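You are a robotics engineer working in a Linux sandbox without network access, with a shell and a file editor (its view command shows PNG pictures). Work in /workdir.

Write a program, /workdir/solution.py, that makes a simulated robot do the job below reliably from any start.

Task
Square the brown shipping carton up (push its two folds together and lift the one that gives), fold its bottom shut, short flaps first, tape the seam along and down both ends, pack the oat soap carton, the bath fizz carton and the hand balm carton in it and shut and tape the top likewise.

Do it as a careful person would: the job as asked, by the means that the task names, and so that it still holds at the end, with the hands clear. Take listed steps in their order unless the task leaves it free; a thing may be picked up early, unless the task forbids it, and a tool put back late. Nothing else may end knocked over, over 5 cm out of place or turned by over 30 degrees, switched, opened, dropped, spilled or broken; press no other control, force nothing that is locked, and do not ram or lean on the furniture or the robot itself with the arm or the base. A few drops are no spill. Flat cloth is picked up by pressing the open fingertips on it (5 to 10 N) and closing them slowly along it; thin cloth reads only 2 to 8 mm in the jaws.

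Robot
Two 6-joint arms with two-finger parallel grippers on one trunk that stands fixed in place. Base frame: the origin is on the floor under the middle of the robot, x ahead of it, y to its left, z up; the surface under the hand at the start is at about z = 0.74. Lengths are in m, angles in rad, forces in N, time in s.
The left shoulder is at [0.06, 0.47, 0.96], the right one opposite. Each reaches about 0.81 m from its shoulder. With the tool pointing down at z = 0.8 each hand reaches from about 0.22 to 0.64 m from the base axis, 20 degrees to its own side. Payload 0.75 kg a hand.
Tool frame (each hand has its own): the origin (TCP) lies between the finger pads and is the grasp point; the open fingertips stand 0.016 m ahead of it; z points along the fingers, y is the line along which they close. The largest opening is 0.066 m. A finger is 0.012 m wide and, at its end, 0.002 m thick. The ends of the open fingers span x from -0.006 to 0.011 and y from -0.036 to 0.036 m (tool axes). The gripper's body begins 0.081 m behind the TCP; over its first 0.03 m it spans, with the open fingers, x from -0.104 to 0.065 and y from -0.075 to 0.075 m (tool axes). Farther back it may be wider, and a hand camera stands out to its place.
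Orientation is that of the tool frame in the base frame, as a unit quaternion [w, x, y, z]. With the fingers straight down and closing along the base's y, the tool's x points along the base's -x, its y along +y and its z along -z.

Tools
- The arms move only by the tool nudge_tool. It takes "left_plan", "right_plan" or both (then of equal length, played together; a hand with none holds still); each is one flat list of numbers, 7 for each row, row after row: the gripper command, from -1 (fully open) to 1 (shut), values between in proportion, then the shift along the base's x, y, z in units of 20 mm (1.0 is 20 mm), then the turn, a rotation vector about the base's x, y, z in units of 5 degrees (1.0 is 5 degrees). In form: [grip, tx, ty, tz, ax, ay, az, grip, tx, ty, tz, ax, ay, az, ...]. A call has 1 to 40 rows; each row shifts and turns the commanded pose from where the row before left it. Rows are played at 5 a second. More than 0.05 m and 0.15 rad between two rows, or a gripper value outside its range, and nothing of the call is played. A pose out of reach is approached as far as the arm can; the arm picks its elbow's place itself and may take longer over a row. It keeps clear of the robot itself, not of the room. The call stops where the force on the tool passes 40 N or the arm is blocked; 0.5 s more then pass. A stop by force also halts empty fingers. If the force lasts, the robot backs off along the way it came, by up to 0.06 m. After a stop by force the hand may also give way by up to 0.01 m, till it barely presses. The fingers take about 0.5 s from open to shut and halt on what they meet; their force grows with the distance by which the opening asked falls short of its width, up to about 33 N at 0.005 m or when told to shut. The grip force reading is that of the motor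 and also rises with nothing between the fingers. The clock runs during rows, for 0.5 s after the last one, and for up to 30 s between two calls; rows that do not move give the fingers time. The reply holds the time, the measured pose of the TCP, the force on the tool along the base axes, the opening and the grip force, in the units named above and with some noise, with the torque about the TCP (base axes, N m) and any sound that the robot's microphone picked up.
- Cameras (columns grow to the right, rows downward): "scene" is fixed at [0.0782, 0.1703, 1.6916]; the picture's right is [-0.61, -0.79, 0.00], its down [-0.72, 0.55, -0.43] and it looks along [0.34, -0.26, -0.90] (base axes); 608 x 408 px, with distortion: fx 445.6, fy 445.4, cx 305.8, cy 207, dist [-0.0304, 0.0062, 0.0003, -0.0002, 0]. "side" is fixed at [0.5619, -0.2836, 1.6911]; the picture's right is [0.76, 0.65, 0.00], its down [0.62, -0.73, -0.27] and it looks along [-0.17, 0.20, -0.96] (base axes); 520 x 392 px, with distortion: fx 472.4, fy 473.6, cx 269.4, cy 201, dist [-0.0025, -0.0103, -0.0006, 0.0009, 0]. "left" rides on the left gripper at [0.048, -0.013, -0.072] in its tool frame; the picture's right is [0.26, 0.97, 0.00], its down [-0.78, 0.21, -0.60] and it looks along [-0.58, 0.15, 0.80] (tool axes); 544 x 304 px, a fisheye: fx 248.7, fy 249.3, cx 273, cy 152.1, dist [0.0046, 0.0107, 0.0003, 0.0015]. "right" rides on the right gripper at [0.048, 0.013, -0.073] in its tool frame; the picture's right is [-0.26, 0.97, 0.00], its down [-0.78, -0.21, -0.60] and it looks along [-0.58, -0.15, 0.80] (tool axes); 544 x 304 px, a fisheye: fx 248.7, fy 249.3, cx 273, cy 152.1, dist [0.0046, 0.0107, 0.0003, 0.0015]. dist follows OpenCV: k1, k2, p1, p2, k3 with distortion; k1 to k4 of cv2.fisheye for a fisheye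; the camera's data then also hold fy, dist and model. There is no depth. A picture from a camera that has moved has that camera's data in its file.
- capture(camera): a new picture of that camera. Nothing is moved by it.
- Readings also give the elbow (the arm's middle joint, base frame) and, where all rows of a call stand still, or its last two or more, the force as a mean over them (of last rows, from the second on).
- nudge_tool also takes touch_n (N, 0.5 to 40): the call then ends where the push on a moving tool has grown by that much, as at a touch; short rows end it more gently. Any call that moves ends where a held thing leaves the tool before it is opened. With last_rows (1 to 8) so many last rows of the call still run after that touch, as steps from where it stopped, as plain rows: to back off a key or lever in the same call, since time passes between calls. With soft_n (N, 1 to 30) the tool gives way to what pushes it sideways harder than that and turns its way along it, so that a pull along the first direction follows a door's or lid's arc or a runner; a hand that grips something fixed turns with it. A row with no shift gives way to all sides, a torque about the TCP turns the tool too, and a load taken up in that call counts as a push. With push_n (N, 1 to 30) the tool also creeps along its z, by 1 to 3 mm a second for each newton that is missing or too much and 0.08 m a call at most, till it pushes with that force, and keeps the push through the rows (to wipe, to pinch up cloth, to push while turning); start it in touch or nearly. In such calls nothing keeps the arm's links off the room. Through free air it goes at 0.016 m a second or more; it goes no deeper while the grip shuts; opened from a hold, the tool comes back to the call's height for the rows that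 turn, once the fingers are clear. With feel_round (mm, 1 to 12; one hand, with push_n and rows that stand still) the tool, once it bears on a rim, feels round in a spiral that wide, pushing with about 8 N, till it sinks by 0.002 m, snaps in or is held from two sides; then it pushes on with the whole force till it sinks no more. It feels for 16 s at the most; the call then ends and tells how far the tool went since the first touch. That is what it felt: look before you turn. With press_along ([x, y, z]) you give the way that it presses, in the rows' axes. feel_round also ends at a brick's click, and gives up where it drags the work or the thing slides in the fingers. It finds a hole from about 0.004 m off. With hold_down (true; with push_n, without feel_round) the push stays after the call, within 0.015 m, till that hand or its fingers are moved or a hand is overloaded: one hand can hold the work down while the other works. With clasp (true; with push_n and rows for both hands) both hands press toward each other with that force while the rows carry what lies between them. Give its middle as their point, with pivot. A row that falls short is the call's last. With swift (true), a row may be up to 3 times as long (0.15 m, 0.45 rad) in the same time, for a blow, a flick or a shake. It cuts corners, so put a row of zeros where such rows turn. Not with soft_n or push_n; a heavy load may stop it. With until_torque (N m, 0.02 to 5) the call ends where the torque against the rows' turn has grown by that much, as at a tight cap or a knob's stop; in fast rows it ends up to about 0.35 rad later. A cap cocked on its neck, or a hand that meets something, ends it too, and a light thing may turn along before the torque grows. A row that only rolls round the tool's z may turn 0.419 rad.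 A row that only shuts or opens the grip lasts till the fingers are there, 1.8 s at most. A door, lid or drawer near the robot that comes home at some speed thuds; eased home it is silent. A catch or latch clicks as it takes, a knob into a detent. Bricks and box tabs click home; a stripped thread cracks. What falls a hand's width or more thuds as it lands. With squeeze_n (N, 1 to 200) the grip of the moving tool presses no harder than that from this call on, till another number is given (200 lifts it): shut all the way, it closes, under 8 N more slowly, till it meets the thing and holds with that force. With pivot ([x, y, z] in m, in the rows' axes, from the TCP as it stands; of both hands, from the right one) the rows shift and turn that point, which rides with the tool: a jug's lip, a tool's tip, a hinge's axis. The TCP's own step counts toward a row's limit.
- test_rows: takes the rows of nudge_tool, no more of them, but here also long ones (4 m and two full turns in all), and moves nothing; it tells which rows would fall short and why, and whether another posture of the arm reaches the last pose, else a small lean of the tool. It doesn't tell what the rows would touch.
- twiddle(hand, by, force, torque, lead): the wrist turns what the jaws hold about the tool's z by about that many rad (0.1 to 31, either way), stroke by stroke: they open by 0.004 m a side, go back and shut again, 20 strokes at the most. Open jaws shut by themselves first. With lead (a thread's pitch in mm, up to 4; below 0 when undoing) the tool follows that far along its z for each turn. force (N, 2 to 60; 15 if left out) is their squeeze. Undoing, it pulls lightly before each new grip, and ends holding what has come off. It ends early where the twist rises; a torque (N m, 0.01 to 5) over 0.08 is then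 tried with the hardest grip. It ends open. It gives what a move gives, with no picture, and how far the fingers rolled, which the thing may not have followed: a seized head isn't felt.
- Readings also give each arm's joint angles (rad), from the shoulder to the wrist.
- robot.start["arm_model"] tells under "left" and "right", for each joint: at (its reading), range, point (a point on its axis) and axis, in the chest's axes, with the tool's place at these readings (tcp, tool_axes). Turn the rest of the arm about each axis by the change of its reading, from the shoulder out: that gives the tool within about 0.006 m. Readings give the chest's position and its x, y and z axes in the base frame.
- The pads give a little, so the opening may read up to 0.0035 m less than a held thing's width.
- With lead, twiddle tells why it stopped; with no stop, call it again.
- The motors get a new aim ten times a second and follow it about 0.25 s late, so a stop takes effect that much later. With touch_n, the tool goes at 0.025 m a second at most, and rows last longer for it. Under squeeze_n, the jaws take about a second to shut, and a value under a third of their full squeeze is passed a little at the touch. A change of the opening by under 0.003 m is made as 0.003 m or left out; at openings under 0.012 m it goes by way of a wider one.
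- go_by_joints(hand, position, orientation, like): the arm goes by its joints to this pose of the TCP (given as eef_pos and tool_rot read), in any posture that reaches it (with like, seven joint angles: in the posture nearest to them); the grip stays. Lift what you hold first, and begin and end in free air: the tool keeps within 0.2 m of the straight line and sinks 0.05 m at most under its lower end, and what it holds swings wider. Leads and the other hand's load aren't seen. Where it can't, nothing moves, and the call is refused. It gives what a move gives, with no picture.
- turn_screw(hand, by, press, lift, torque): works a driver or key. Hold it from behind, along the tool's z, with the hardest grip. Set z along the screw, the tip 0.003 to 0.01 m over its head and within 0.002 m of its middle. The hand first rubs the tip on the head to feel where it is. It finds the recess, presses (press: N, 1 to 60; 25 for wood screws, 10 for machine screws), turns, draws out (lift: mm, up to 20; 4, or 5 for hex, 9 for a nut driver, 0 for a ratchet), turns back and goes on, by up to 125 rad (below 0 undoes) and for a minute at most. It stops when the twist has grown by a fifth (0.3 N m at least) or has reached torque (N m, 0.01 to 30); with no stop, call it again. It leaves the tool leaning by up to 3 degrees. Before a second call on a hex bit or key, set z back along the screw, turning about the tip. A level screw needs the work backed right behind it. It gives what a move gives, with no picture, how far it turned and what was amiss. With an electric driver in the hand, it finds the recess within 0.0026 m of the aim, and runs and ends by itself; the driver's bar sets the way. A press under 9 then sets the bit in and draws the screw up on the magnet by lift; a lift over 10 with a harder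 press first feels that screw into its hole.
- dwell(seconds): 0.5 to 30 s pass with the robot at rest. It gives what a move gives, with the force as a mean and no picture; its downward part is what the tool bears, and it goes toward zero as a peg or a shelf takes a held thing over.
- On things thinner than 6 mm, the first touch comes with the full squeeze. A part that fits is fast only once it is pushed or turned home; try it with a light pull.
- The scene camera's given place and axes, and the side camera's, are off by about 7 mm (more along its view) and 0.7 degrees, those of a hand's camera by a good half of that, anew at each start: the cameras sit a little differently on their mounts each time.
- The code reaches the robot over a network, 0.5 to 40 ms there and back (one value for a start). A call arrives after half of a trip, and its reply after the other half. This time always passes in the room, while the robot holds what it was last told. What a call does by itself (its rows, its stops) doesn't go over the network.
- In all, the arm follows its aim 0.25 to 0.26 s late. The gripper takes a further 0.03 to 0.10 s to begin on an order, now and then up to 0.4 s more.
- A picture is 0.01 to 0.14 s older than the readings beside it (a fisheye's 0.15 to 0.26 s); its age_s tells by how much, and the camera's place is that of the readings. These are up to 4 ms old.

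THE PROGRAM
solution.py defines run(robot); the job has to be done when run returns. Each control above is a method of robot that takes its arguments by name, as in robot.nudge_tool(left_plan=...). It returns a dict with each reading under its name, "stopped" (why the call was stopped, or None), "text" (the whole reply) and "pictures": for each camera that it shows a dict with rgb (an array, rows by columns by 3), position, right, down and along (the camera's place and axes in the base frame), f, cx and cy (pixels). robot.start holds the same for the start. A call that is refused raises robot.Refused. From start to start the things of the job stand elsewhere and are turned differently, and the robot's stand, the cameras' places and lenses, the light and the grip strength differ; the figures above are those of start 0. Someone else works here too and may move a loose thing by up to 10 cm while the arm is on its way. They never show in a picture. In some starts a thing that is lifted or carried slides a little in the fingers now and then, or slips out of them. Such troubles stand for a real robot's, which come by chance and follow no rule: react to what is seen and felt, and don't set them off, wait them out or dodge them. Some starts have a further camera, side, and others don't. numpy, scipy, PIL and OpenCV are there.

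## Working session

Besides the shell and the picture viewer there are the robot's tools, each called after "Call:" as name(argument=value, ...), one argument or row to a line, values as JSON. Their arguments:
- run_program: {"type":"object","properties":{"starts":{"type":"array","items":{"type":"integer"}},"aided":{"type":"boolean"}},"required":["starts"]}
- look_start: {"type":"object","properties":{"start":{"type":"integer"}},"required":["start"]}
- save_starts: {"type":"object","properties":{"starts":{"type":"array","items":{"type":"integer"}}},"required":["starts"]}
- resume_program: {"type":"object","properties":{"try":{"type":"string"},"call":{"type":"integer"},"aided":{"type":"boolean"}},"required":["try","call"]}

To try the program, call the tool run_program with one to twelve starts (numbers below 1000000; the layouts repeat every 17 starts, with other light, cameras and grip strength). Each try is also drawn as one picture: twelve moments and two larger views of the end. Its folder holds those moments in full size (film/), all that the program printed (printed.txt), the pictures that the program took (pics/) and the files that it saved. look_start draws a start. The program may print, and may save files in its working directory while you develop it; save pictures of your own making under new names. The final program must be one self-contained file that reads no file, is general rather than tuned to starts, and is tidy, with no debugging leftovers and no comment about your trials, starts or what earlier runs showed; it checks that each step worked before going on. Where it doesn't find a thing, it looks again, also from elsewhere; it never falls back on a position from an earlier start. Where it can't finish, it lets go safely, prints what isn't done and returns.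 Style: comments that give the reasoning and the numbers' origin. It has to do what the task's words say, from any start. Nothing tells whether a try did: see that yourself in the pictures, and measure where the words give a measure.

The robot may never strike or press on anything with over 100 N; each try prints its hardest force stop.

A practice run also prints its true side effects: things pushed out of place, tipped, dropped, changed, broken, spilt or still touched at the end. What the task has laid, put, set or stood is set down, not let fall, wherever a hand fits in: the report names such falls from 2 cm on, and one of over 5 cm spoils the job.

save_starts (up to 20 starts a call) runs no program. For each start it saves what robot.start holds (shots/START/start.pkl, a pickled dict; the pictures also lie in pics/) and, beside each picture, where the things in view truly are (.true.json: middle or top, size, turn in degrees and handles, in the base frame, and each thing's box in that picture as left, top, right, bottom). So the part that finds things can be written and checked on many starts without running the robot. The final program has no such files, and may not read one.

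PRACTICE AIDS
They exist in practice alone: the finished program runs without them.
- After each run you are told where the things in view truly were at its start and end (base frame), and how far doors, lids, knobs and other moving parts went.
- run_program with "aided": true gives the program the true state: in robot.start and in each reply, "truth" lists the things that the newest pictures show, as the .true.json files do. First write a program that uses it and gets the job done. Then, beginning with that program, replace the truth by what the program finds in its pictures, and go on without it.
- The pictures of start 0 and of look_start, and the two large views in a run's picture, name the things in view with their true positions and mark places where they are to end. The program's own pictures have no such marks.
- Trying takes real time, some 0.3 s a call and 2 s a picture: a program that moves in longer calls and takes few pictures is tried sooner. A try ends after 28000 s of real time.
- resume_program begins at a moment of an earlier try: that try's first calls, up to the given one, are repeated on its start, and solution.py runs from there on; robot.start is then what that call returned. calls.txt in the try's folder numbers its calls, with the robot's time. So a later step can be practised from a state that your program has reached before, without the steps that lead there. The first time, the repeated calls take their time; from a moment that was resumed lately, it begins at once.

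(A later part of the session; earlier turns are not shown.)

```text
truly, parts that move: brown shipping carton left bottom flap turns from 90 (shut) to 0 (open) degrees: 0 at the start, 0 to 158 on the way, 89.7 at the end; brown shipping carton left wall turns from 90 (shut) to 0 (open) degrees: 2 at the start, 2 to 135 on the way, 88.4 at the end; brown shipping carton front bottom flap turns from 90 (shut) to 0 (open) degrees: 0 at the start, 0 to 90.7 on the way, 90 at the end; brown shipping carton back bottom flap turns from 90 (shut) to 0 (open) degrees: 0 at the start, 0 to 90.5 on the way, 90 at the end; brown shipping carton back wall turns from 90 (shut) to 0 (open) degrees: 178 at the start, 45 to 178 on the way, 91.6 at the end; brown shipping carton left top flap turns from 90 (shut) to 0 (open) degrees: 0 at the start, -0.3 to 159 on the way, 90.6 at the end; brown shipping carton front top flap turns from 90 (shut) to 0 (open) degrees: 0 at the start, -0.1 to 90.4 on the way, 90.3 at the end; brown shipping carton right bottom flap turns from 90 (shut) to 0 (open) degrees: -0 at the start, -0 to 160 on the way, 89.7 at the end
Trouble while closing its bottom: stopped in row 1 (right hand): the force on the tool passed its limit at 40 N (the readings are from after the stop); the commanded pose is now the measured one
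Trouble while packing the bath fizz carton: the bath fizz carton slipped out of the left hand
The carton is packed and taped shut.

start 121: the program ran to its end; ended at 1493 s after 998 calls; force stops 0; side effects: none; picture: runs/091_start121/film.png
truly, at the start (base frame, m): brown shipping carton middle [0.308, -0.238, 0.742], turned -69.0 degrees; oat soap carton middle [0.34, 0.063, 0.764], turned -76.0 degrees; brown shipping carton inside top [0.267, -0.254, 0.818], turned -69.0 degrees; bath fizz carton middle [0.423, 0.068, 0.768], turned -76.0 degrees; hand balm carton middle [0.499, 0.093, 0.765], turned -76.0 degrees; green work board middle [0.42, 0.073, 0.744], turned -76.0 degrees; brown shipping carton left top flap middle [0.376, -0.175, 0.748], turned to 0.0 degrees (shut 90.0, open 0.0); brown shipping carton back wall middle [0.361, -0.378, 0.751], turned to 178.0 degrees (shut 90.0, open 0.0); brown shipping carton back top flap middle [0.444, -0.347, 0.751], turned to 0.0 degrees (shut 90.0, open 0.0); brown shipping carton back bottom flap middle [0.278, -0.41, 0.751], turned to 0.0 degrees (shut 90.0, open 0.0); brown shipping carton left wall middle [0.296, -0.205, 0.748], turned to 2.0 degrees (shut 90.0, open 0.0); brown shipping carton front top flap middle [0.392, -0.207, 0.742], turned to 0.0 degrees (shut 90.0, open 0.0); red tape gun middle [0.328, -0.621, 0.769], turned 7.0 degrees; brown shipping carton front bottom flap middle [0.225, -0.269, 0.742], turned to 0.0 degrees (shut 90.0, open 0.0); brown shipping carton left bottom flap middle [0.217, -0.235, 0.748], turned to 0.0 degrees (shut 90.0, open 0.0); carton leaflet middle [0.664, -0.302, 0.873], turned -95.0 degrees
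truly, at the end (base frame, m): brown shipping carton middle [0.424, -0.106, 0.792], turned -33.0 degrees; oat soap carton middle [0.378, -0.134, 0.762], turned 57.0 degrees; brown shipping carton inside top [0.382, -0.17, 0.748], turned -33.0 degrees; bath fizz carton middle [0.414, -0.176, 0.766], turned 57.0 degrees; hand balm carton middle [0.379, -0.168, 0.799], turned 58.0 degrees; brown shipping carton back top flap middle [0.363, -0.204, 0.843], turned to 90.3 degrees (shut 90.0, open 0.0); red tape gun middle [0.336, -0.62, 0.769], turned 6.0 degrees; brown shipping carton back wall middle [0.342, -0.236, 0.792], turned to 90.9 degrees (shut 90.0, open 0.0); brown shipping carton right top flap middle [0.444, -0.211, 0.839], turned to 90.8 degrees (shut 90.0, open 0.0); brown shipping carton right wall middle [0.476, -0.232, 0.792], turned to 89.1 degrees (shut 90.0, open 0.0); brown shipping carton left top flap middle [0.321, -0.13, 0.838], turned to 91.1 degrees (shut 90.0, open 0.0); brown shipping carton front top flap middle [0.403, -0.138, 0.843], turned to 90.4 degrees (shut 90.0, open 0.0); brown shipping carton back bottom flap middle [0.363, -0.204, 0.742], turned to 90.0 degrees (shut 90.0, open 0.0); brown shipping carton left wall middle [0.289, -0.11, 0.792], turned to 89.1 degrees (shut 90.0, open 0.0); brown shipping carton left bottom flap middle [0.321, -0.13, 0.745], turned to 89.7 degrees (shut 90.0, open 0.0)
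truly, parts that move: brown shipping carton left top flap turns from 90 (shut) to 0 (open) degrees: 0 at the start, -0.7 to 156.4 on the way, 91.1 at the end; brown shipping carton back wall turns from 90 (shut) to 0 (open) degrees: 178 at the start, 45 to 178 on the way, 90.9 at the end; brown shipping carton back top flap turns from 90 (shut) to 0 (open) degrees: 0 at the start, -2.5 to 90.4 on the way, 90.3 at the end; brown shipping carton back bottom flap turns from 90 (shut) to 0 (open) degrees: 0 at the start, 0 to 90.7 on the way, 90 at the end; brown shipping carton left wall turns from 90 (shut) to 0 (open) degrees: 2 at the start, 2 to 135 on the way, 89.1 at the end; brown shipping carton front top flap turns from 90 (shut) to 0 (open) degrees: 0 at the start, -0.1 to 90.4 on the way, 90.4 at the end; brown shipping carton front bottom flap turns from 90 (shut) to 0 (open) degrees: 0 at the start, 0 to 90.8 on the way, 90 at the end; brown shipping carton left bottom flap turns from 90 (shut) to 0 (open) degrees: 0 at the start, 0 to 156.4 on the way, 89.7 at the end
Trouble while closing its bottom: the tape gun slipped out of the right hand
The carton is packed and taped shut.

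start 122: the program ran to its end; ended at 1223 s after 837 calls; force stops 0; side effects: none; picture: runs/091_start122/film.png
truly, at the start (base frame, m): oat soap carton middle [0.607, 0.169, 0.764], turned 93.0 degrees; brown shipping carton inside top [0.396, -0.159, 0.818], turned -111.0 degrees; bath fizz carton middle [0.524, 0.18, 0.768], turned 93.0 degrees; hand balm carton middle [0.444, 0.17, 0.765], turned 93.0 degrees; brown shipping carton left bottom flap middle [0.372, -0.111, 0.748], turned to 0.0 degrees (shut 90.0, open 0.0); brown shipping carton front bottom flap middle [0.355, -0.142, 0.742], turned to 0.0 degrees (shut 90.0, open 0.0); brown shipping carton left wall middle [0.451, -0.142, 0.748], turned to 2.0 degrees (shut 90.0, open 0.0); brown shipping carton back bottom flap middle [0.3, -0.282, 0.751], turned to 0.0 degrees (shut 90.0, open 0.0); green work board middle [0.526, 0.175, 0.744], turned 93.0 degrees; brown shipping carton back wall middle [0.383, -0.314, 0.751], turned to 178.0 degrees (shut 90.0, open 0.0); brown shipping carton left top flap middle [0.53, -0.173, 0.748], turned to 0.0 degrees (shut 90.0, open 0.0); brown shipping carton front top flap middle [0.52, -0.208, 0.742], turned to 0.0 degrees (shut 90.0, open 0.0); brown shipping carton back top flap middle [0.466, -0.347, 0.751], turned to 0.0 degrees (shut 90.0, open 0.0); carton leaflet middle [0.715, -0.208, 0.873], turned -79.0 degrees
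truly, at the end (base frame, m): brown shipping carton middle [0.435, -0.087, 0.792], turned -36.0 degrees; oat soap carton middle [0.38, -0.11, 0.763], turned -119.0 degrees; brown shipping carton inside top [0.39, -0.149, 0.748], turned -36.0 degrees; bath fizz carton middle [0.424, -0.147, 0.766], turned 56.0 degrees; hand balm carton middle [0.387, -0.143, 0.799], turned -124.0 degrees; brown shipping carton back top flap middle [0.371, -0.183, 0.843], turned to 90.2 degrees (shut 90.0, open 0.0); brown shipping carton back wall middle [0.349, -0.214, 0.792], turned to 91.9 degrees (shut 90.0, open 0.0); brown shipping carton right top flap middle [0.451, -0.194, 0.839], turned to 90.3 degrees (shut 90.0, open 0.0); brown shipping carton right wall middle [0.482, -0.216, 0.792], turned to 88.1 degrees (shut 90.0, open 0.0); brown shipping carton left top flap middle [0.333, -0.106, 0.839], turned to 90.5 degrees (shut 90.0, open 0.0); brown shipping carton front top flap middle [0.413, -0.118, 0.843], turned to 90.3 degrees (shut 90.0, open 0.0); brown shipping carton back bottom flap middle [0.371, -0.183, 0.742], turned to 90.0 degrees (shut 90.0, open 0.0); brown shipping carton left wall middle [0.301, -0.085, 0.792], turned to 88.1 degrees (shut 90.0, open 0.0); red tape gun middle [0.592, -0.597, 0.769], turned 8.0 degrees
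truly, parts that move: brown shipping carton left bottom flap turns from 90 (shut) to 0 (open) degrees: 0 at the start, 0 to 161.6 on the way, 89.7 at the end; brown shipping carton front bottom flap turns from 90 (shut) to 0 (open) degrees: 0 at the start, -0.7 to 90.6 on the way, 90 at the end; brown shipping carton left wall turns from 90 (shut) to 0 (open) degrees: 2 at the start, 2 to 135 on the way, 88.1 at the end; brown shipping carton back bottom flap turns from 90 (shut) to 0 (open) degrees: 0 at the start, -0.4 to 90.4 on the way, 90 at the end; brown shipping carton back wall turns from 90 (shut) to 0 (open) degrees: 178 at the start, 45 to 178 on the way, 91.9 at the end; brown shipping carton left top flap turns from 90 (shut) to 0 (open) degrees: 0 at the start, -0.7 to 159.7 on the way, 90.5 at the end; brown shipping carton front top flap turns from 90 (shut) to 0 (open) degrees: 0 at the start, 0 to 90.4 on the way, 90.3 at the end; brown shipping carton back top flap turns from 90 (shut) to 0 (open) degrees: 0 at the start, -3.8 to 90.4 on the way, 90.2 at the end
The carton is packed and taped shut.

start 123: the program ran to its end; ended at 1677 s after 1181 calls; force stops 0; side effects: none; picture: runs/091_start123/film.png
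truly, at the start (base frame, m): brown shipping carton middle [0.492, -0.207, 0.742], turned -84.0 degrees; oat soap carton middle [0.487, 0.091, 0.764], turned 71.0 degrees; brown shipping carton inside top [0.448, -0.212, 0.818], turned -84.0 degrees; bath fizz carton middle [0.414, 0.132, 0.768], turned 71.0 degrees; hand balm carton middle [0.337, 0.153, 0.765], turned 71.0 degrees; brown shipping carton front bottom flap middle [0.404, -0.216, 0.742], turned to 0.0 degrees (shut 90.0, open 0.0); green work board middle [0.414, 0.127, 0.744], turned 71.0 degrees; brown shipping carton left bottom flap middle [0.404, -0.181, 0.748], turned to 0.0 degrees (shut 90.0, open 0.0); brown shipping carton back bottom flap middle [0.418, -0.365, 0.751], turned to 0.0 degrees (shut 90.0, open 0.0); brown shipping carton left wall middle [0.489, -0.172, 0.748], turned to 2.0 degrees (shut 90.0, open 0.0); brown shipping carton back wall middle [0.507, -0.357, 0.751], turned to 178.0 degrees (shut 90.0, open 0.0); brown shipping carton right bottom flap middle [0.425, -0.4, 0.744], turned to -0.0 degrees (shut 90.0, open 0.0); brown shipping carton right wall middle [0.51, -0.392, 0.744], turned to 2.0 degrees (shut 90.0, open 0.0); brown shipping carton front top flap middle [0.581, -0.199, 0.742], turned to 0.0 degrees (shut 90.0, open 0.0); brown shipping carton left top flap middle [0.573, -0.164, 0.748], turned to 0.0 degrees (shut 90.0, open 0.0); brown shipping carton back top flap middle [0.595, -0.348, 0.751], turned to 0.0 degrees (shut 90.0, open 0.0)
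truly, at the end (base frame, m): brown shipping carton middle [0.439, -0.078, 0.792], turned -34.0 degrees; oat soap carton middle [0.388, -0.102, 0.762], turned -125.0 degrees; brown shipping carton inside top [0.396, -0.142, 0.748], turned -34.0 degrees; bath fizz carton middle [0.423, -0.147, 0.766], turned -126.0 degrees; hand balm carton middle [0.39, -0.131, 0.798], turned 54.0 degrees; brown shipping carton back top flap middle [0.367, -0.178, 0.866], turned to 53.4 degrees (shut 90.0, open 0.0); brown shipping carton back wall middle [0.35, -0.203, 0.792], turned to 88.8 degrees (shut 90.0, open 0.0); brown shipping carton right top flap middle [0.456, -0.182, 0.839], turned to 90.3 degrees (shut 90.0, open 0.0); brown shipping carton right wall middle [0.487, -0.204, 0.792], turned to 91.2 degrees (shut 90.0, open 0.0); brown shipping carton left top flap middle [0.333, -0.1, 0.839], turned to 90.5 degrees (shut 90.0, open 0.0); brown shipping carton front top flap middle [0.422, -0.104, 0.866], turned to 53.3 degrees (shut 90.0, open 0.0); red tape gun middle [0.625, -0.532, 0.767], turned -166.0 degrees; brown shipping carton back bottom flap middle [0.371, -0.172, 0.742], turned to 90.0 degrees (shut 90.0, open 0.0); brown shipping carton left wall middle [0.302, -0.078, 0.792], turned to 91.2 degrees (shut 90.0, open 0.0)
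truly, parts that move: brown shipping carton front bottom flap turns from 90 (shut) to 0 (open) degrees: 0 at the start, 0 to 90.5 on the way, 90 at the end; brown shipping carton left bottom flap turns from 90 (shut) to 0 (open) degrees: 0 at the start, 0 to 156.3 on the way, 89.7 at the end; brown shipping carton back bottom flap turns from 90 (shut) to 0 (open) degrees: 0 at the start, 0 to 90.4 on the way, 90 at the end; brown shipping carton left wall turns from 90 (shut) to 0 (open) degrees: 2 at the start, 2 to 135 on the way, 91.2 at the end; brown shipping carton back wall turns from 90 (shut) to 0 (open) degrees: 178 at the start, 45 to 178 on the way, 88.8 at the end; brown shipping carton right bottom flap turns from 90 (shut) to 0 (open) degrees: -0 at the start, -0 to 160 on the way, 89.7 at the end; brown shipping carton right wall turns from 90 (shut) to 0 (open) degrees: 2 at the start, 2 to 135 on the way, 91.2 at the end; brown shipping carton front top flap turns from 90 (shut) to 0 (open) degrees: 0 at the start, -0.9 to 90.4 on the way, 53.3 at the end
Trouble while closing its top: the tape gun slipped out of the right hand
Trouble while closing its top: the hands have no room there
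Trouble while closing its top: the hands have no room there
The tape does not cover the seam and both ends.
Trouble while closing its top: the hands have no room there
Trouble while closing its top: the hands have no room there
Trouble while closing its top: the hands have no room there
Trouble while closing its top: the hands have no room there
Not done: closing its top; putting the tape gun back

start 124: the program ran to its end; ended at 994 s after 717 calls; force stops 0; side effects: none; picture: runs/091_start124/film.png
truly, at the start (base frame, m): oat soap carton middle [0.558, 0.116, 0.764], turned 107.0 degrees; brown shipping carton inside top [0.454, -0.197, 0.818], turned -85.0 degrees; bath fizz carton middle [0.475, 0.106, 0.768], turned 107.0 degrees; hand balm carton middle [0.4, 0.078, 0.765], turned 107.0 degrees; green work board middle [0.478, 0.102, 0.744], turned 107.0 degrees; brown shipping carton left bottom flap middle [0.411, -0.166, 0.748], turned to 0.0 degrees (shut 90.0, open 0.0); brown shipping carton front bottom flap middle [0.41, -0.201, 0.742], turned to 0.0 degrees (shut 90.0, open 0.0); brown shipping carton left wall middle [0.496, -0.159, 0.748], turned to 2.0 degrees (shut 90.0, open 0.0); brown shipping carton back bottom flap middle [0.423, -0.351, 0.751], turned to 0.0 degrees (shut 90.0, open 0.0); brown shipping carton back wall middle [0.511, -0.343, 0.751], turned to 178.0 degrees (shut 90.0, open 0.0); brown shipping carton right bottom flap middle [0.43, -0.385, 0.744], turned to -0.0 degrees (shut 90.0, open 0.0); brown shipping carton left top flap middle [0.58, -0.151, 0.748], turned to 0.0 degrees (shut 90.0, open 0.0); brown shipping carton front top flap middle [0.587, -0.186, 0.742], turned to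 0.0 degrees (shut 90.0, open 0.0); brown shipping carton right wall middle [0.514, -0.378, 0.744], turned to 2.0 degrees (shut 90.0, open 0.0); brown shipping carton back top flap middle [0.6, -0.335, 0.751], turned to 0.0 degrees (shut 90.0, open 0.0); brown shipping carton right top flap middle [0.599, -0.371, 0.744], turned to -0.0 degrees (shut 90.0, open 0.0)
truly, at the end (base frame, m): brown shipping carton middle [0.304, -0.226, 0.866], turned -28.0 degrees; oat soap carton middle [0.558, 0.116, 0.764], turned 107.0 degrees; brown shipping carton inside top [0.34, -0.158, 0.911], turned -28.0 degrees; bath fizz carton middle [0.475, 0.106, 0.768], turned 107.0 degrees; hand balm carton middle [0.4, 0.078, 0.765], turned 107.0 degrees; brown shipping carton front bottom flap middle [0.318, -0.199, 0.94], turned to 53.3 degrees (shut 90.0, open 0.0); brown shipping carton right bottom flap middle [0.408, -0.193, 0.913], turned to 90.4 degrees (shut 90.0, open 0.0); brown shipping carton right wall middle [0.441, -0.212, 0.866], turned to 87.4 degrees (shut 90.0, open 0.0); brown shipping carton left bottom flap middle [0.277, -0.126, 0.914], turned to 89.5 degrees (shut 90.0, open 0.0); brown shipping carton front top flap middle [0.304, -0.225, 0.778], turned to 1.7 degrees (shut 90.0, open 0.0); brown shipping carton back bottom flap middle [0.367, -0.12, 0.94], turned to 53.3 degrees (shut 90.0, open 0.0); brown shipping carton right top flap middle [0.441, -0.212, 0.782], turned to 0.9 degrees (shut 90.0, open 0.0); brown shipping carton left wall middle [0.244, -0.106, 0.866], turned to 87.4 degrees (shut 90.0, open 0.0); brown shipping carton back wall middle [0.382, -0.093, 0.866], turned to 92.6 degrees (shut 90.0, open 0.0); brown shipping carton left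 top flap middle [0.244, -0.106, 0.782], turned to -0.0 degrees (shut 90.0, open 0.0); brown shipping carton back top flap middle [0.382, -0.093, 0.778], turned to -0.1 degrees (shut 90.0, open 0.0)
truly, parts that move: brown shipping carton left bottom flap turns from 90 (shut) to 0 (open) degrees: 0 at the start, 0 to 159.8 on the way, 89.5 at the end; brown shipping carton front bottom flap turns from 90 (shut) to 0 (open) degrees: 0 at the start, 0 to 90.4 on the way, 53.3 at the end; brown shipping carton left wall turns from 90 (shut) to 0 (open) degrees: 2 at the start, 2 to 135 on the way, 87.4 at the end; brown shipping carton back bottom flap turns from 90 (shut) to 0 (open) degrees: 0 at the start, 0 to 90.3 on the way, 53.3 at the end; brown shipping carton back wall turns from 90 (shut) to 0 (open) degrees: 178 at the start, 45 to 178 on the way, 92.6 at the end; brown shipping carton right bottom flap turns from 90 (shut) to 0 (open) degrees: -0 at the start, -0 to 160.3 on the way, 90.4 at the end; brown shipping carton left top flap turns from 90 (shut) to 0 (open) degrees: 0 at the start, 0 to 0 on the way, -0 at the end; brown shipping carton front top flap turns from 90 (shut) to 0 (open) degrees: 0 at the start, -0.3 to 5.2 on the way, 1.7 at the end
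Trouble while closing its bottom: cannot find the tape gun
The tape does not cover the seam and both ends.
Trouble while closing its bottom: the tape gun slipped out of the right hand
Trouble while closing its bottom: the hands have no room there
Trouble while closing its bottom: the hands have no room there
Trouble while closing its bottom: the hands have no room there
The tape does not cover the seam and both ends.
Trouble while closing its bottom: cannot find the carton
Trouble while closing its bottom: the hands have no room there
Not done: closing its bottom; turning it over; packing the oat soap carton; packing the bath fizz carton; packing the hand balm carton; closing its top; putting the tape gun back

start 125: the program ran to its end; ended at 1246 s after 826 calls; force stops 0; side effects: none; picture: runs/091_start125/film.png
truly, at the start (base frame, m): brown shipping carton middle [0.362, -0.246, 0.742], turned -79.0 degrees; oat soap carton middle [0.33, 0.123, 0.764], turned -120.0 degrees; brown shipping carton inside top [0.318, -0.255, 0.818], turned -79.0 degrees; bath fizz carton middle [0.393, 0.069, 0.768], turned -120.0 degrees; hand balm carton middle [0.465, 0.032, 0.765], turned -120.0 degrees; green work board middle [0.394, 0.074, 0.744], turned -120.0 degrees; brown shipping carton back wall middle [0.391, -0.393, 0.751], turned to 178.0 degrees (shut 90.0, open 0.0); brown shipping carton back top flap middle [0.478, -0.376, 0.751], turned to 0.0 degrees (shut 90.0, open 0.0); brown shipping carton back bottom flap middle [0.304, -0.41, 0.751], turned to 0.0 degrees (shut 90.0, open 0.0); brown shipping carton left top flap middle [0.438, -0.195, 0.748], turned to 0.0 degrees (shut 90.0, open 0.0); brown shipping carton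 left wall middle [0.355, -0.211, 0.748], turned to 2.0 degrees (shut 90.0, open 0.0); carton leaflet middle [0.665, -0.308, 0.873], turned -90.0 degrees; brown shipping carton front top flap middle [0.449, -0.229, 0.742], turned to 0.0 degrees (shut 90.0, open 0.0); brown shipping carton left bottom flap middle [0.272, -0.228, 0.748], turned to 0.0 degrees (shut 90.0, open 0.0); brown shipping carton front bottom flap middle [0.275, -0.263, 0.742], turned to 0.0 degrees (shut 90.0, open 0.0); red tape gun middle [0.512, -0.656, 0.769], turned 2.0 degrees
truly, at the end (base frame, m): brown shipping carton middle [0.44, -0.091, 0.792], turned -36.0 degrees; oat soap carton middle [0.389, -0.116, 0.762], turned 56.0 degrees; brown shipping carton inside top [0.395, -0.153, 0.748], turned -36.0 degrees; bath fizz carton middle [0.429, -0.158, 0.766], turned -126.0 degrees; hand balm carton middle [0.392, -0.15, 0.799], turned 54.0 degrees; brown shipping carton back top flap middle [0.373, -0.185, 0.843], turned to 90.5 degrees (shut 90.0, open 0.0); brown shipping carton back wall middle [0.35, -0.215, 0.792], turned to 90.4 degrees (shut 90.0, open 0.0); brown shipping carton right top flap middle [0.455, -0.197, 0.837], turned to 92.8 degrees (shut 90.0, open 0.0); brown shipping carton left top flap middle [0.336, -0.11, 0.837], turned to 93.3 degrees (shut 90.0, open 0.0); brown shipping carton front top flap middle [0.418, -0.122, 0.843], turned to 90.5 degrees (shut 90.0, open 0.0); brown shipping carton back bottom flap middle [0.373, -0.185, 0.742], turned to 90.0 degrees (shut 90.0, open 0.0); red tape gun middle [0.524, -0.655, 0.769], turned 4.0 degrees; carton leaflet middle [0.665, -0.308, 0.873], turned -90.0 degrees; brown shipping carton left wall middle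 [0.305, -0.087, 0.792], turned to 89.6 degrees (shut 90.0, open 0.0)
truly, parts that move: brown shipping carton back wall turns from 90 (shut) to 0 (open) degrees: 178 at the start, 45 to 178 on the way, 90.4 at the end; brown shipping carton back top flap turns from 90 (shut) to 0 (open) degrees: 0 at the start, -2.7 to 90.6 on the way, 90.5 at the end; brown shipping carton back bottom flap turns from 90 (shut) to 0 (open) degrees: 0 at the start, 0 to 90.7 on the way, 90 at the end; brown shipping carton left top flap turns from 90 (shut) to 0 (open) degrees: 0 at the start, -0.7 to 158 on the way, 93.3 at the end; brown shipping carton left wall turns from 90 (shut) to 0 (open) degrees: 2 at the start, 2 to 135 on the way, 89.6 at the end; brown shipping carton front top flap turns from 90 (shut) to 0 (open) degrees: 0 at the start, -1.2 to 90.5 on the way, 90.5 at the end; brown shipping carton left bottom flap turns from 90 (shut) to 0 (open) degrees: 0 at the start, 0 to 159.2 on the way, 89.7 at the end; brown shipping carton front bottom flap turns from 90 (shut) to 0 (open) degrees: 0 at the start, 0 to 90.7 on the way, 90 at the end
The carton is packed and taped shut.

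start 126: the program ran to its end; ended at 1285 s after 880 calls; force stops 0; side effects: none; picture: runs/091_start126/film.png
truly, at the start (base frame, m): brown shipping carton middle [0.453, -0.164, 0.742], turned -102.0 degrees; oat soap carton middle [0.479, 0.094, 0.764], turned 75.0 degrees; brown shipping carton inside top [0.409, -0.155, 0.818], turned -102.0 degrees; bath fizz carton middle [0.404, 0.13, 0.768], turned 75.0 degrees; hand balm carton middle [0.325, 0.146, 0.765], turned 75.0 degrees; green work board middle [0.404, 0.125, 0.744], turned 75.0 degrees; brown shipping carton back bottom flap middle [0.335, -0.292, 0.751], turned to 0.0 degrees (shut 90.0, open 0.0); brown shipping carton back wall middle [0.422, -0.31, 0.751], turned to 178.0 degrees (shut 90.0, open 0.0); brown shipping carton front bottom flap middle [0.366, -0.145, 0.742], turned to 0.0 degrees (shut 90.0, open 0.0); brown shipping carton left bottom flap middle [0.377, -0.112, 0.748], turned to 0.0 degrees (shut 90.0, open 0.0); brown shipping carton left wall middle [0.46, -0.13, 0.748], turned to 2.0 degrees (shut 90.0, open 0.0); brown shipping carton back top flap middle [0.508, -0.329, 0.751], turned to 0.0 degrees (shut 90.0, open 0.0); brown shipping carton front top flap middle [0.54, -0.183, 0.742], turned to 0.0 degrees (shut 90.0, open 0.0); brown shipping carton left top flap middle [0.543, -0.147, 0.748], turned to 0.0 degrees (shut 90.0, open 0.0); carton leaflet middle [0.69, -0.206, 0.873], turned -92.0 degrees
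truly, at the end (base frame, m): brown shipping carton middle [0.431, -0.078, 0.792], turned -36.0 degrees; oat soap carton middle [0.378, -0.098, 0.763], turned -127.0 degrees; brown shipping carton inside top [0.386, -0.14, 0.748], turned -36.0 degrees; bath fizz carton middle [0.418, -0.141, 0.766], turned -125.0 degrees; hand balm carton middle [0.383, -0.135, 0.799], turned -125.0 degrees; brown shipping carton back top flap middle [0.367, -0.174, 0.843], turned to 90.2 degrees (shut 90.0, open 0.0); brown shipping carton back wall middle [0.345, -0.205, 0.792], turned to 91.8 degrees (shut 90.0, open 0.0); red tape gun middle [0.461, -0.605, 0.769], turned 10.0 degrees; brown shipping carton right top flap middle [0.447, -0.185, 0.839], turned to 90.2 degrees (shut 90.0, open 0.0); brown shipping carton right wall middle [0.479, -0.207, 0.792], turned to 88.2 degrees (shut 90.0, open 0.0); brown shipping carton left top flap middle [0.329, -0.097, 0.839], turned to 90.3 degrees (shut 90.0, open 0.0); brown shipping carton front top flap middle [0.409, -0.108, 0.843], turned to 90.3 degrees (shut 90.0, open 0.0); brown shipping carton back bottom flap middle [0.367, -0.174, 0.742], turned to 90.0 degrees (shut 90.0, open 0.0)
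truly, parts that move: brown shipping carton back bottom flap turns from 90 (shut) to 0 (open) degrees: 0 at the start, 0 to 90.4 on the way, 90 at the end; brown shipping carton back wall turns from 90 (shut) to 0 (open) degrees: 178 at the start, 45 to 178 on the way, 91.8 at the end; brown shipping carton front bottom flap turns from 90 (shut) to 0 (open) degrees: 0 at the start, 0 to 90.4 on the way, 90 at the end; brown shipping carton left bottom flap turns from 90 (shut) to 0 (open) degrees: 0 at the start, 0 to 157.9 on the way, 89.7 at the end; brown shipping carton left wall turns from 90 (shut) to 0 (open) degrees: 2 at the start, 2 to 135 on the way, 88.2 at the end; brown shipping carton back top flap turns from 90 (shut) to 0 (open) degrees: 0 at the start, -1.2 to 90.4 on the way, 90.2 at the end; brown shipping carton front top flap turns from 90 (shut) to 0 (open) degrees: 0 at the start, -2.2 to 90.3 on the way, 90.3 at the end; brown shipping carton left top flap turns from 90 (shut) to 0 (open) degrees: 0 at the start, -0.8 to 156.7 on the way, 90.3 at the end
Trouble while packing the oat soap carton: the oat soap carton was not where it had been seen
The carton is packed and taped shut.

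start 127: the program ran to its end; ended at 1642 s after 1080 calls; force stops 0; side effects: none; picture: runs/091_start127/film.png
truly, at the start (base frame, m): brown shipping carton middle [0.401, -0.083, 0.742], turned -76.0 degrees; oat soap carton middle [0.41, 0.243, 0.764], turned -52.0 degrees; brown shipping carton inside top [0.358, -0.094, 0.818], turned -76.0 degrees; bath fizz carton middle [0.484, 0.281, 0.768], turned -52.0 degrees; hand balm carton middle [0.545, 0.334, 0.765], turned -52.0 degrees; brown shipping carton left bottom flap middle [0.31, -0.069, 0.748], turned to 0.0 degrees (shut 90.0, open 0.0); brown shipping carton front bottom flap middle [0.315, -0.104, 0.742], turned to 0.0 degrees (shut 90.0, open 0.0); green work board middle [0.48, 0.284, 0.744], turned -52.0 degrees; brown shipping carton left wall middle [0.392, -0.049, 0.748], turned to 2.0 degrees (shut 90.0, open 0.0); brown shipping carton left top flap middle [0.475, -0.028, 0.748], turned to 0.0 degrees (shut 90.0, open 0.0); brown shipping carton back bottom flap middle [0.351, -0.25, 0.751], turned to 0.0 degrees (shut 90.0, open 0.0); brown shipping carton front top flap middle [0.487, -0.061, 0.742], turned to 0.0 degrees (shut 90.0, open 0.0); brown shipping carton back wall middle [0.437, -0.228, 0.751], turned to 178.0 degrees (shut 90.0, open 0.0); brown shipping carton right bottom flap middle [0.363, -0.283, 0.744], turned to -0.0 degrees (shut 90.0, open 0.0); brown shipping carton right wall middle [0.446, -0.263, 0.744], turned to 2.0 degrees (shut 90.0, open 0.0); brown shipping carton back top flap middle [0.523, -0.207, 0.751], turned to 0.0 degrees (shut 90.0, open 0.0)
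truly, at the end (base frame, m): brown shipping carton middle [0.436, -0.089, 0.792], turned -36.0 degrees; oat soap carton middle [0.386, -0.115, 0.762], turned -127.0 degrees; brown shipping carton inside top [0.392, -0.151, 0.748], turned -36.0 degrees; bath fizz carton middle [0.426, -0.156, 0.766], turned 55.0 degrees; hand balm carton middle [0.391, -0.147, 0.799], turned 56.0 degrees; red tape gun middle [0.468, -0.491, 0.769], turned 22.0 degrees; brown shipping carton back top flap middle [0.374, -0.186, 0.843], turned to 90.3 degrees (shut 90.0, open 0.0); brown shipping carton back wall middle [0.352, -0.217, 0.792], turned to 92.3 degrees (shut 90.0, open 0.0); brown shipping carton right top flap middle [0.453, -0.197, 0.839], turned to 90.7 degrees (shut 90.0, open 0.0); green work board middle [0.48, 0.284, 0.744], turned -52.0 degrees; brown shipping carton right wall middle [0.485, -0.218, 0.792], turned to 87.7 degrees (shut 90.0, open 0.0); brown shipping carton left top flap middle [0.335, -0.109, 0.838], turned to 92.1 degrees (shut 90.0, open 0.0); brown shipping carton front top flap middle [0.414, -0.12, 0.843], turned to 90.4 degrees (shut 90.0, open 0.0); brown shipping carton back bottom flap middle [0.374, -0.186, 0.742], turned to 90.0 degrees (shut 90.0, open 0.0); brown shipping carton left wall middle [0.303, -0.088, 0.792], turned to 87.7 degrees (shut 90.0, open 0.0)
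truly, parts that move: brown shipping carton left bottom flap turns from 90 (shut) to 0 (open) degrees: 0 at the start, 0 to 158.7 on the way, 89.7 at the end; brown shipping carton front bottom flap turns from 90 (shut) to 0 (open) degrees: 0 at the start, -3.1 to 90.6 on the way, 90 at the end; brown shipping carton left wall turns from 90 (shut) to 0 (open) degrees: 2 at the start, 2 to 135 on the way, 87.7 at the end; brown shipping carton left top flap turns from 90 (shut) to 0 (open) degrees: 0 at the start, -0.9 to 157.8 on the way, 92.1 at the end; brown shipping carton back bottom flap turns from 90 (shut) to 0 (open) degrees: 0 at the start, -2.4 to 90.4 on the way, 90 at the end; brown shipping carton front top flap turns from 90 (shut) to 0 (open) degrees: 0 at the start, 0 to 90.4 on the way, 90.4 at the end; brown shipping carton back wall turns from 90 (shut) to 0 (open) degrees: 178 at the start, 45 to 178 on the way, 92.3 at the end; brown shipping carton right bottom flap turns from 90 (shut) to 0 (open) degrees: -0 at the start, -0 to 157.9 on the way, 89.7 at the end
Trouble while closing its bottom: the tape gun slipped out of the right hand
The tape does not cover the seam and both ends.
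The carton is packed and taped shut.

start 128: the program ran to its end; ended at 1230 s after 836 calls; force stops 0; side effects: none; picture: runs/091_start128/film.png
truly, at the start (base frame, m): brown shipping carton middle [0.43, -0.189, 0.742], turned -95.0 degrees; oat soap carton middle [0.419, 0.216, 0.764], turned 149.0 degrees; brown shipping carton inside top [0.386, -0.185, 0.818], turned -95.0 degrees; bath fizz carton middle [0.364, 0.153, 0.768], turned 149.0 degrees; hand balm carton middle [0.327, 0.082, 0.765], turned 149.0 degrees; brown shipping carton front bottom flap middle [0.342, -0.181, 0.742], turned to 0.0 degrees (shut 90.0, open 0.0); brown shipping carton left bottom flap middle [0.349, -0.146, 0.748], turned to 0.0 degrees (shut 90.0, open 0.0); brown shipping carton back bottom flap middle [0.327, -0.33, 0.751], turned to 0.0 degrees (shut 90.0, open 0.0); green work board middle [0.369, 0.152, 0.744], turned 149.0 degrees; brown shipping carton left wall middle [0.433, -0.154, 0.748], turned to 2.0 degrees (shut 90.0, open 0.0); brown shipping carton back wall middle [0.416, -0.339, 0.751], turned to 178.0 degrees (shut 90.0, open 0.0); brown shipping carton right bottom flap middle [0.328, -0.365, 0.744], turned to -0.0 degrees (shut 90.0, open 0.0); brown shipping carton left top flap middle [0.518, -0.162, 0.748], turned to 0.0 degrees (shut 90.0, open 0.0); brown shipping carton front top flap middle [0.518, -0.198, 0.742], turned to 0.0 degrees (shut 90.0, open 0.0); brown shipping carton back top flap middle [0.504, -0.347, 0.751], turned to 0.0 degrees (shut 90.0, open 0.0); carton leaflet middle [0.692, -0.198, 0.873], turned -106.0 degrees
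truly, at the end (base frame, m): brown shipping carton middle [0.429, -0.089, 0.792], turned -37.0 degrees; oat soap carton middle [0.374, -0.112, 0.763], turned -125.0 degrees; brown shipping carton inside top [0.383, -0.15, 0.748], turned -37.0 degrees; bath fizz carton middle [0.415, -0.152, 0.766], turned -127.0 degrees; hand balm carton middle [0.382, -0.143, 0.799], turned -126.0 degrees; red tape gun middle [0.424, -0.573, 0.769], turned 1.0 degrees; brown shipping carton back top flap middle [0.364, -0.184, 0.843], turned to 90.3 degrees (shut 90.0, open 0.0); brown shipping carton back wall middle [0.341, -0.215, 0.792], turned to 92.3 degrees (shut 90.0, open 0.0); brown shipping carton right top flap middle [0.443, -0.198, 0.839], turned to 90.2 degrees (shut 90.0, open 0.0); brown shipping carton right wall middle [0.474, -0.22, 0.792], turned to 87.7 degrees (shut 90.0, open 0.0); brown shipping carton left top flap middle [0.327, -0.106, 0.839], turned to 90.1 degrees (shut 90.0, open 0.0); brown shipping carton front top flap middle [0.406, -0.119, 0.843], turned to 90.3 degrees (shut 90.0, open 0.0); brown shipping carton back bottom flap middle [0.364, -0.184, 0.742], turned to 90.0 degrees (shut 90.0, open 0.0); brown shipping carton right bottom flap middle [0.443, -0.198, 0.745], turned to 89.7 degrees (shut 90.0, open 0.0); green work board middle [0.369, 0.152, 0.744], turned 149.0 degrees; brown shipping carton left wall middle [0.296, -0.084, 0.792], turned to 87.7 degrees (shut 90.0, open 0.0)
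truly, parts that move: brown shipping carton front bottom flap turns from 90 (shut) to 0 (open) degrees: 0 at the start, 0 to 90.4 on the way, 90 at the end; brown shipping carton left bottom flap turns from 90 (shut) to 0 (open) degrees: 0 at the start, 0 to 159 on the way, 89.7 at the end; brown shipping carton back bottom flap turns from 90 (shut) to 0 (open) degrees: 0 at the start, 0 to 90.3 on the way, 90 at the end; brown shipping carton left wall turns from 90 (shut) to 0 (open) degrees: 2 at the start, 2 to 135 on the way, 87.7 at the end; brown shipping carton back wall turns from 90 (shut) to 0 (open) degrees: 178 at the start, 45 to 178 on the way, 92.3 at the end; brown shipping carton right bottom flap turns from 90 (shut) to 0 (open) degrees: -0 at the start, -0 to 158.5 on the way, 89.7 at the end; brown shipping carton left top flap turns from 90 (shut) to 0 (open) degrees: 0 at the start, -0.8 to 155.9 on the way, 90.1 at the end; brown shipping carton front top flap turns from 90 (shut) to 0 (open) degrees: 0 at the start, 0 to 90.3 on the way, 90.3 at the end
The carton is packed and taped shut.

start 129: the program ran to its end; ended at 1401 s after 943 calls; force stops 0; side effects: none; picture: runs/091_start129/film.png
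truly, at the start (base frame, m): brown shipping carton middle [0.441, -0.115, 0.742], turned -95.0 degrees; oat soap carton middle [0.345, 0.274, 0.764], turned -126.0 degrees; brown shipping carton inside top [0.396, -0.111, 0.819], turned -95.0 degrees; bath fizz carton middle [0.402, 0.214, 0.768], turned -126.0 degrees; hand balm carton middle [0.47, 0.171, 0.765], turned -126.0 degrees; brown shipping carton left bottom flap middle [0.359, -0.073, 0.748], turned to 0.0 degrees (shut 90.0, open 0.0); brown shipping carton front bottom flap middle [0.352, -0.108, 0.742], turned to -0.0 degrees (shut 90.0, open 0.0); brown shipping carton back bottom flap middle [0.339, -0.257, 0.751], turned to 0.0 degrees (shut 90.0, open 0.0); brown shipping carton left wall middle [0.444, -0.08, 0.748], turned to 2.0 degrees (shut 90.0, open 0.0); brown shipping carton back wall middle [0.428, -0.265, 0.751], turned to 178.0 degrees (shut 90.0, open 0.0); brown shipping carton right bottom flap middle [0.34, -0.292, 0.744], turned to -0.0 degrees (shut 90.0, open 0.0); brown shipping carton left top flap middle [0.528, -0.087, 0.748], turned to 0.0 degrees (shut 90.0, open 0.0); brown shipping carton front top flap middle [0.529, -0.123, 0.742], turned to -0.0 degrees (shut 90.0, open 0.0); green work board middle [0.403, 0.219, 0.744], turned -126.0 degrees; brown shipping carton back top flap middle [0.516, -0.272, 0.751], turned to 0.0 degrees (shut 90.0, open 0.0); carton leaflet middle [0.72, -0.123, 0.873], turned -75.0 degrees
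truly, at the end (base frame, m): brown shipping carton middle [0.437, -0.075, 0.792], turned -37.0 degrees; oat soap carton middle [0.389, -0.1, 0.762], turned -125.0 degrees; brown shipping carton inside top [0.391, -0.137, 0.748], turned -37.0 degrees; bath fizz carton middle [0.427, -0.141, 0.766], turned -127.0 degrees; hand balm carton middle [0.382, -0.142, 0.799], turned -127.0 degrees; brown shipping carton back top flap middle [0.371, -0.171, 0.843], turned to 90.4 degrees (shut 90.0, open 0.0); brown shipping carton back wall middle [0.349, -0.201, 0.792], turned to 91.9 degrees (shut 90.0, open 0.0); red tape gun middle [0.511, -0.568, 0.769], turned 20.0 degrees; green work board middle [0.404, 0.219, 0.744], turned -126.0 degrees; brown shipping carton front top flap middle [0.414, -0.106, 0.843], turned to 90.5 degrees (shut 90.0, open 0.0); brown shipping carton left top flap middle [0.334, -0.093, 0.836], turned to 95.4 degrees (shut 90.0, open 0.0); brown shipping carton back bottom flap middle [0.371, -0.171, 0.742], turned to 90.0 degrees (shut 90.0, open 0.0)
truly, parts that move: brown shipping carton left bottom flap turns from 90 (shut) to 0 (open) degrees: 0 at the start, 0 to 161.4 on the way, 89.7 at the end; brown shipping carton front bottom flap turns from 90 (shut) to 0 (open) degrees: -0 at the start, -0 to 90.5 on the way, 90 at the end; brown shipping carton back bottom flap turns from 90 (shut) to 0 (open) degrees: 0 at the start, 0 to 90.4 on the way, 90 at the end; brown shipping carton left wall turns from 90 (shut) to 0 (open) degrees: 2 at the start, 2 to 135 on the way, 88.1 at the end; brown shipping carton back wall turns from 90 (shut) to 0 (open) degrees: 178 at the start, 45 to 178 on the way, 91.9 at the end; brown shipping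 carton right bottom flap turns from 90 (shut) to 0 (open) degrees: -0 at the start, -0 to 159.8 on the way, 89.7 at the end; brown shipping carton left top flap turns from 90 (shut) to 0 (open) degrees: 0 at the start, -0.3 to 164.2 on the way, 95.4 at the end; brown shipping carton front top flap turns from 90 (shut) to 0 (open) degrees: -0 at the start, -0 to 90.5 on the way, 90.5 at the end
Trouble while packing the oat soap carton: the oat soap carton slipped out of the left hand
Trouble while closing its top: something holds the left hand back
The carton is packed and taped shut.
```

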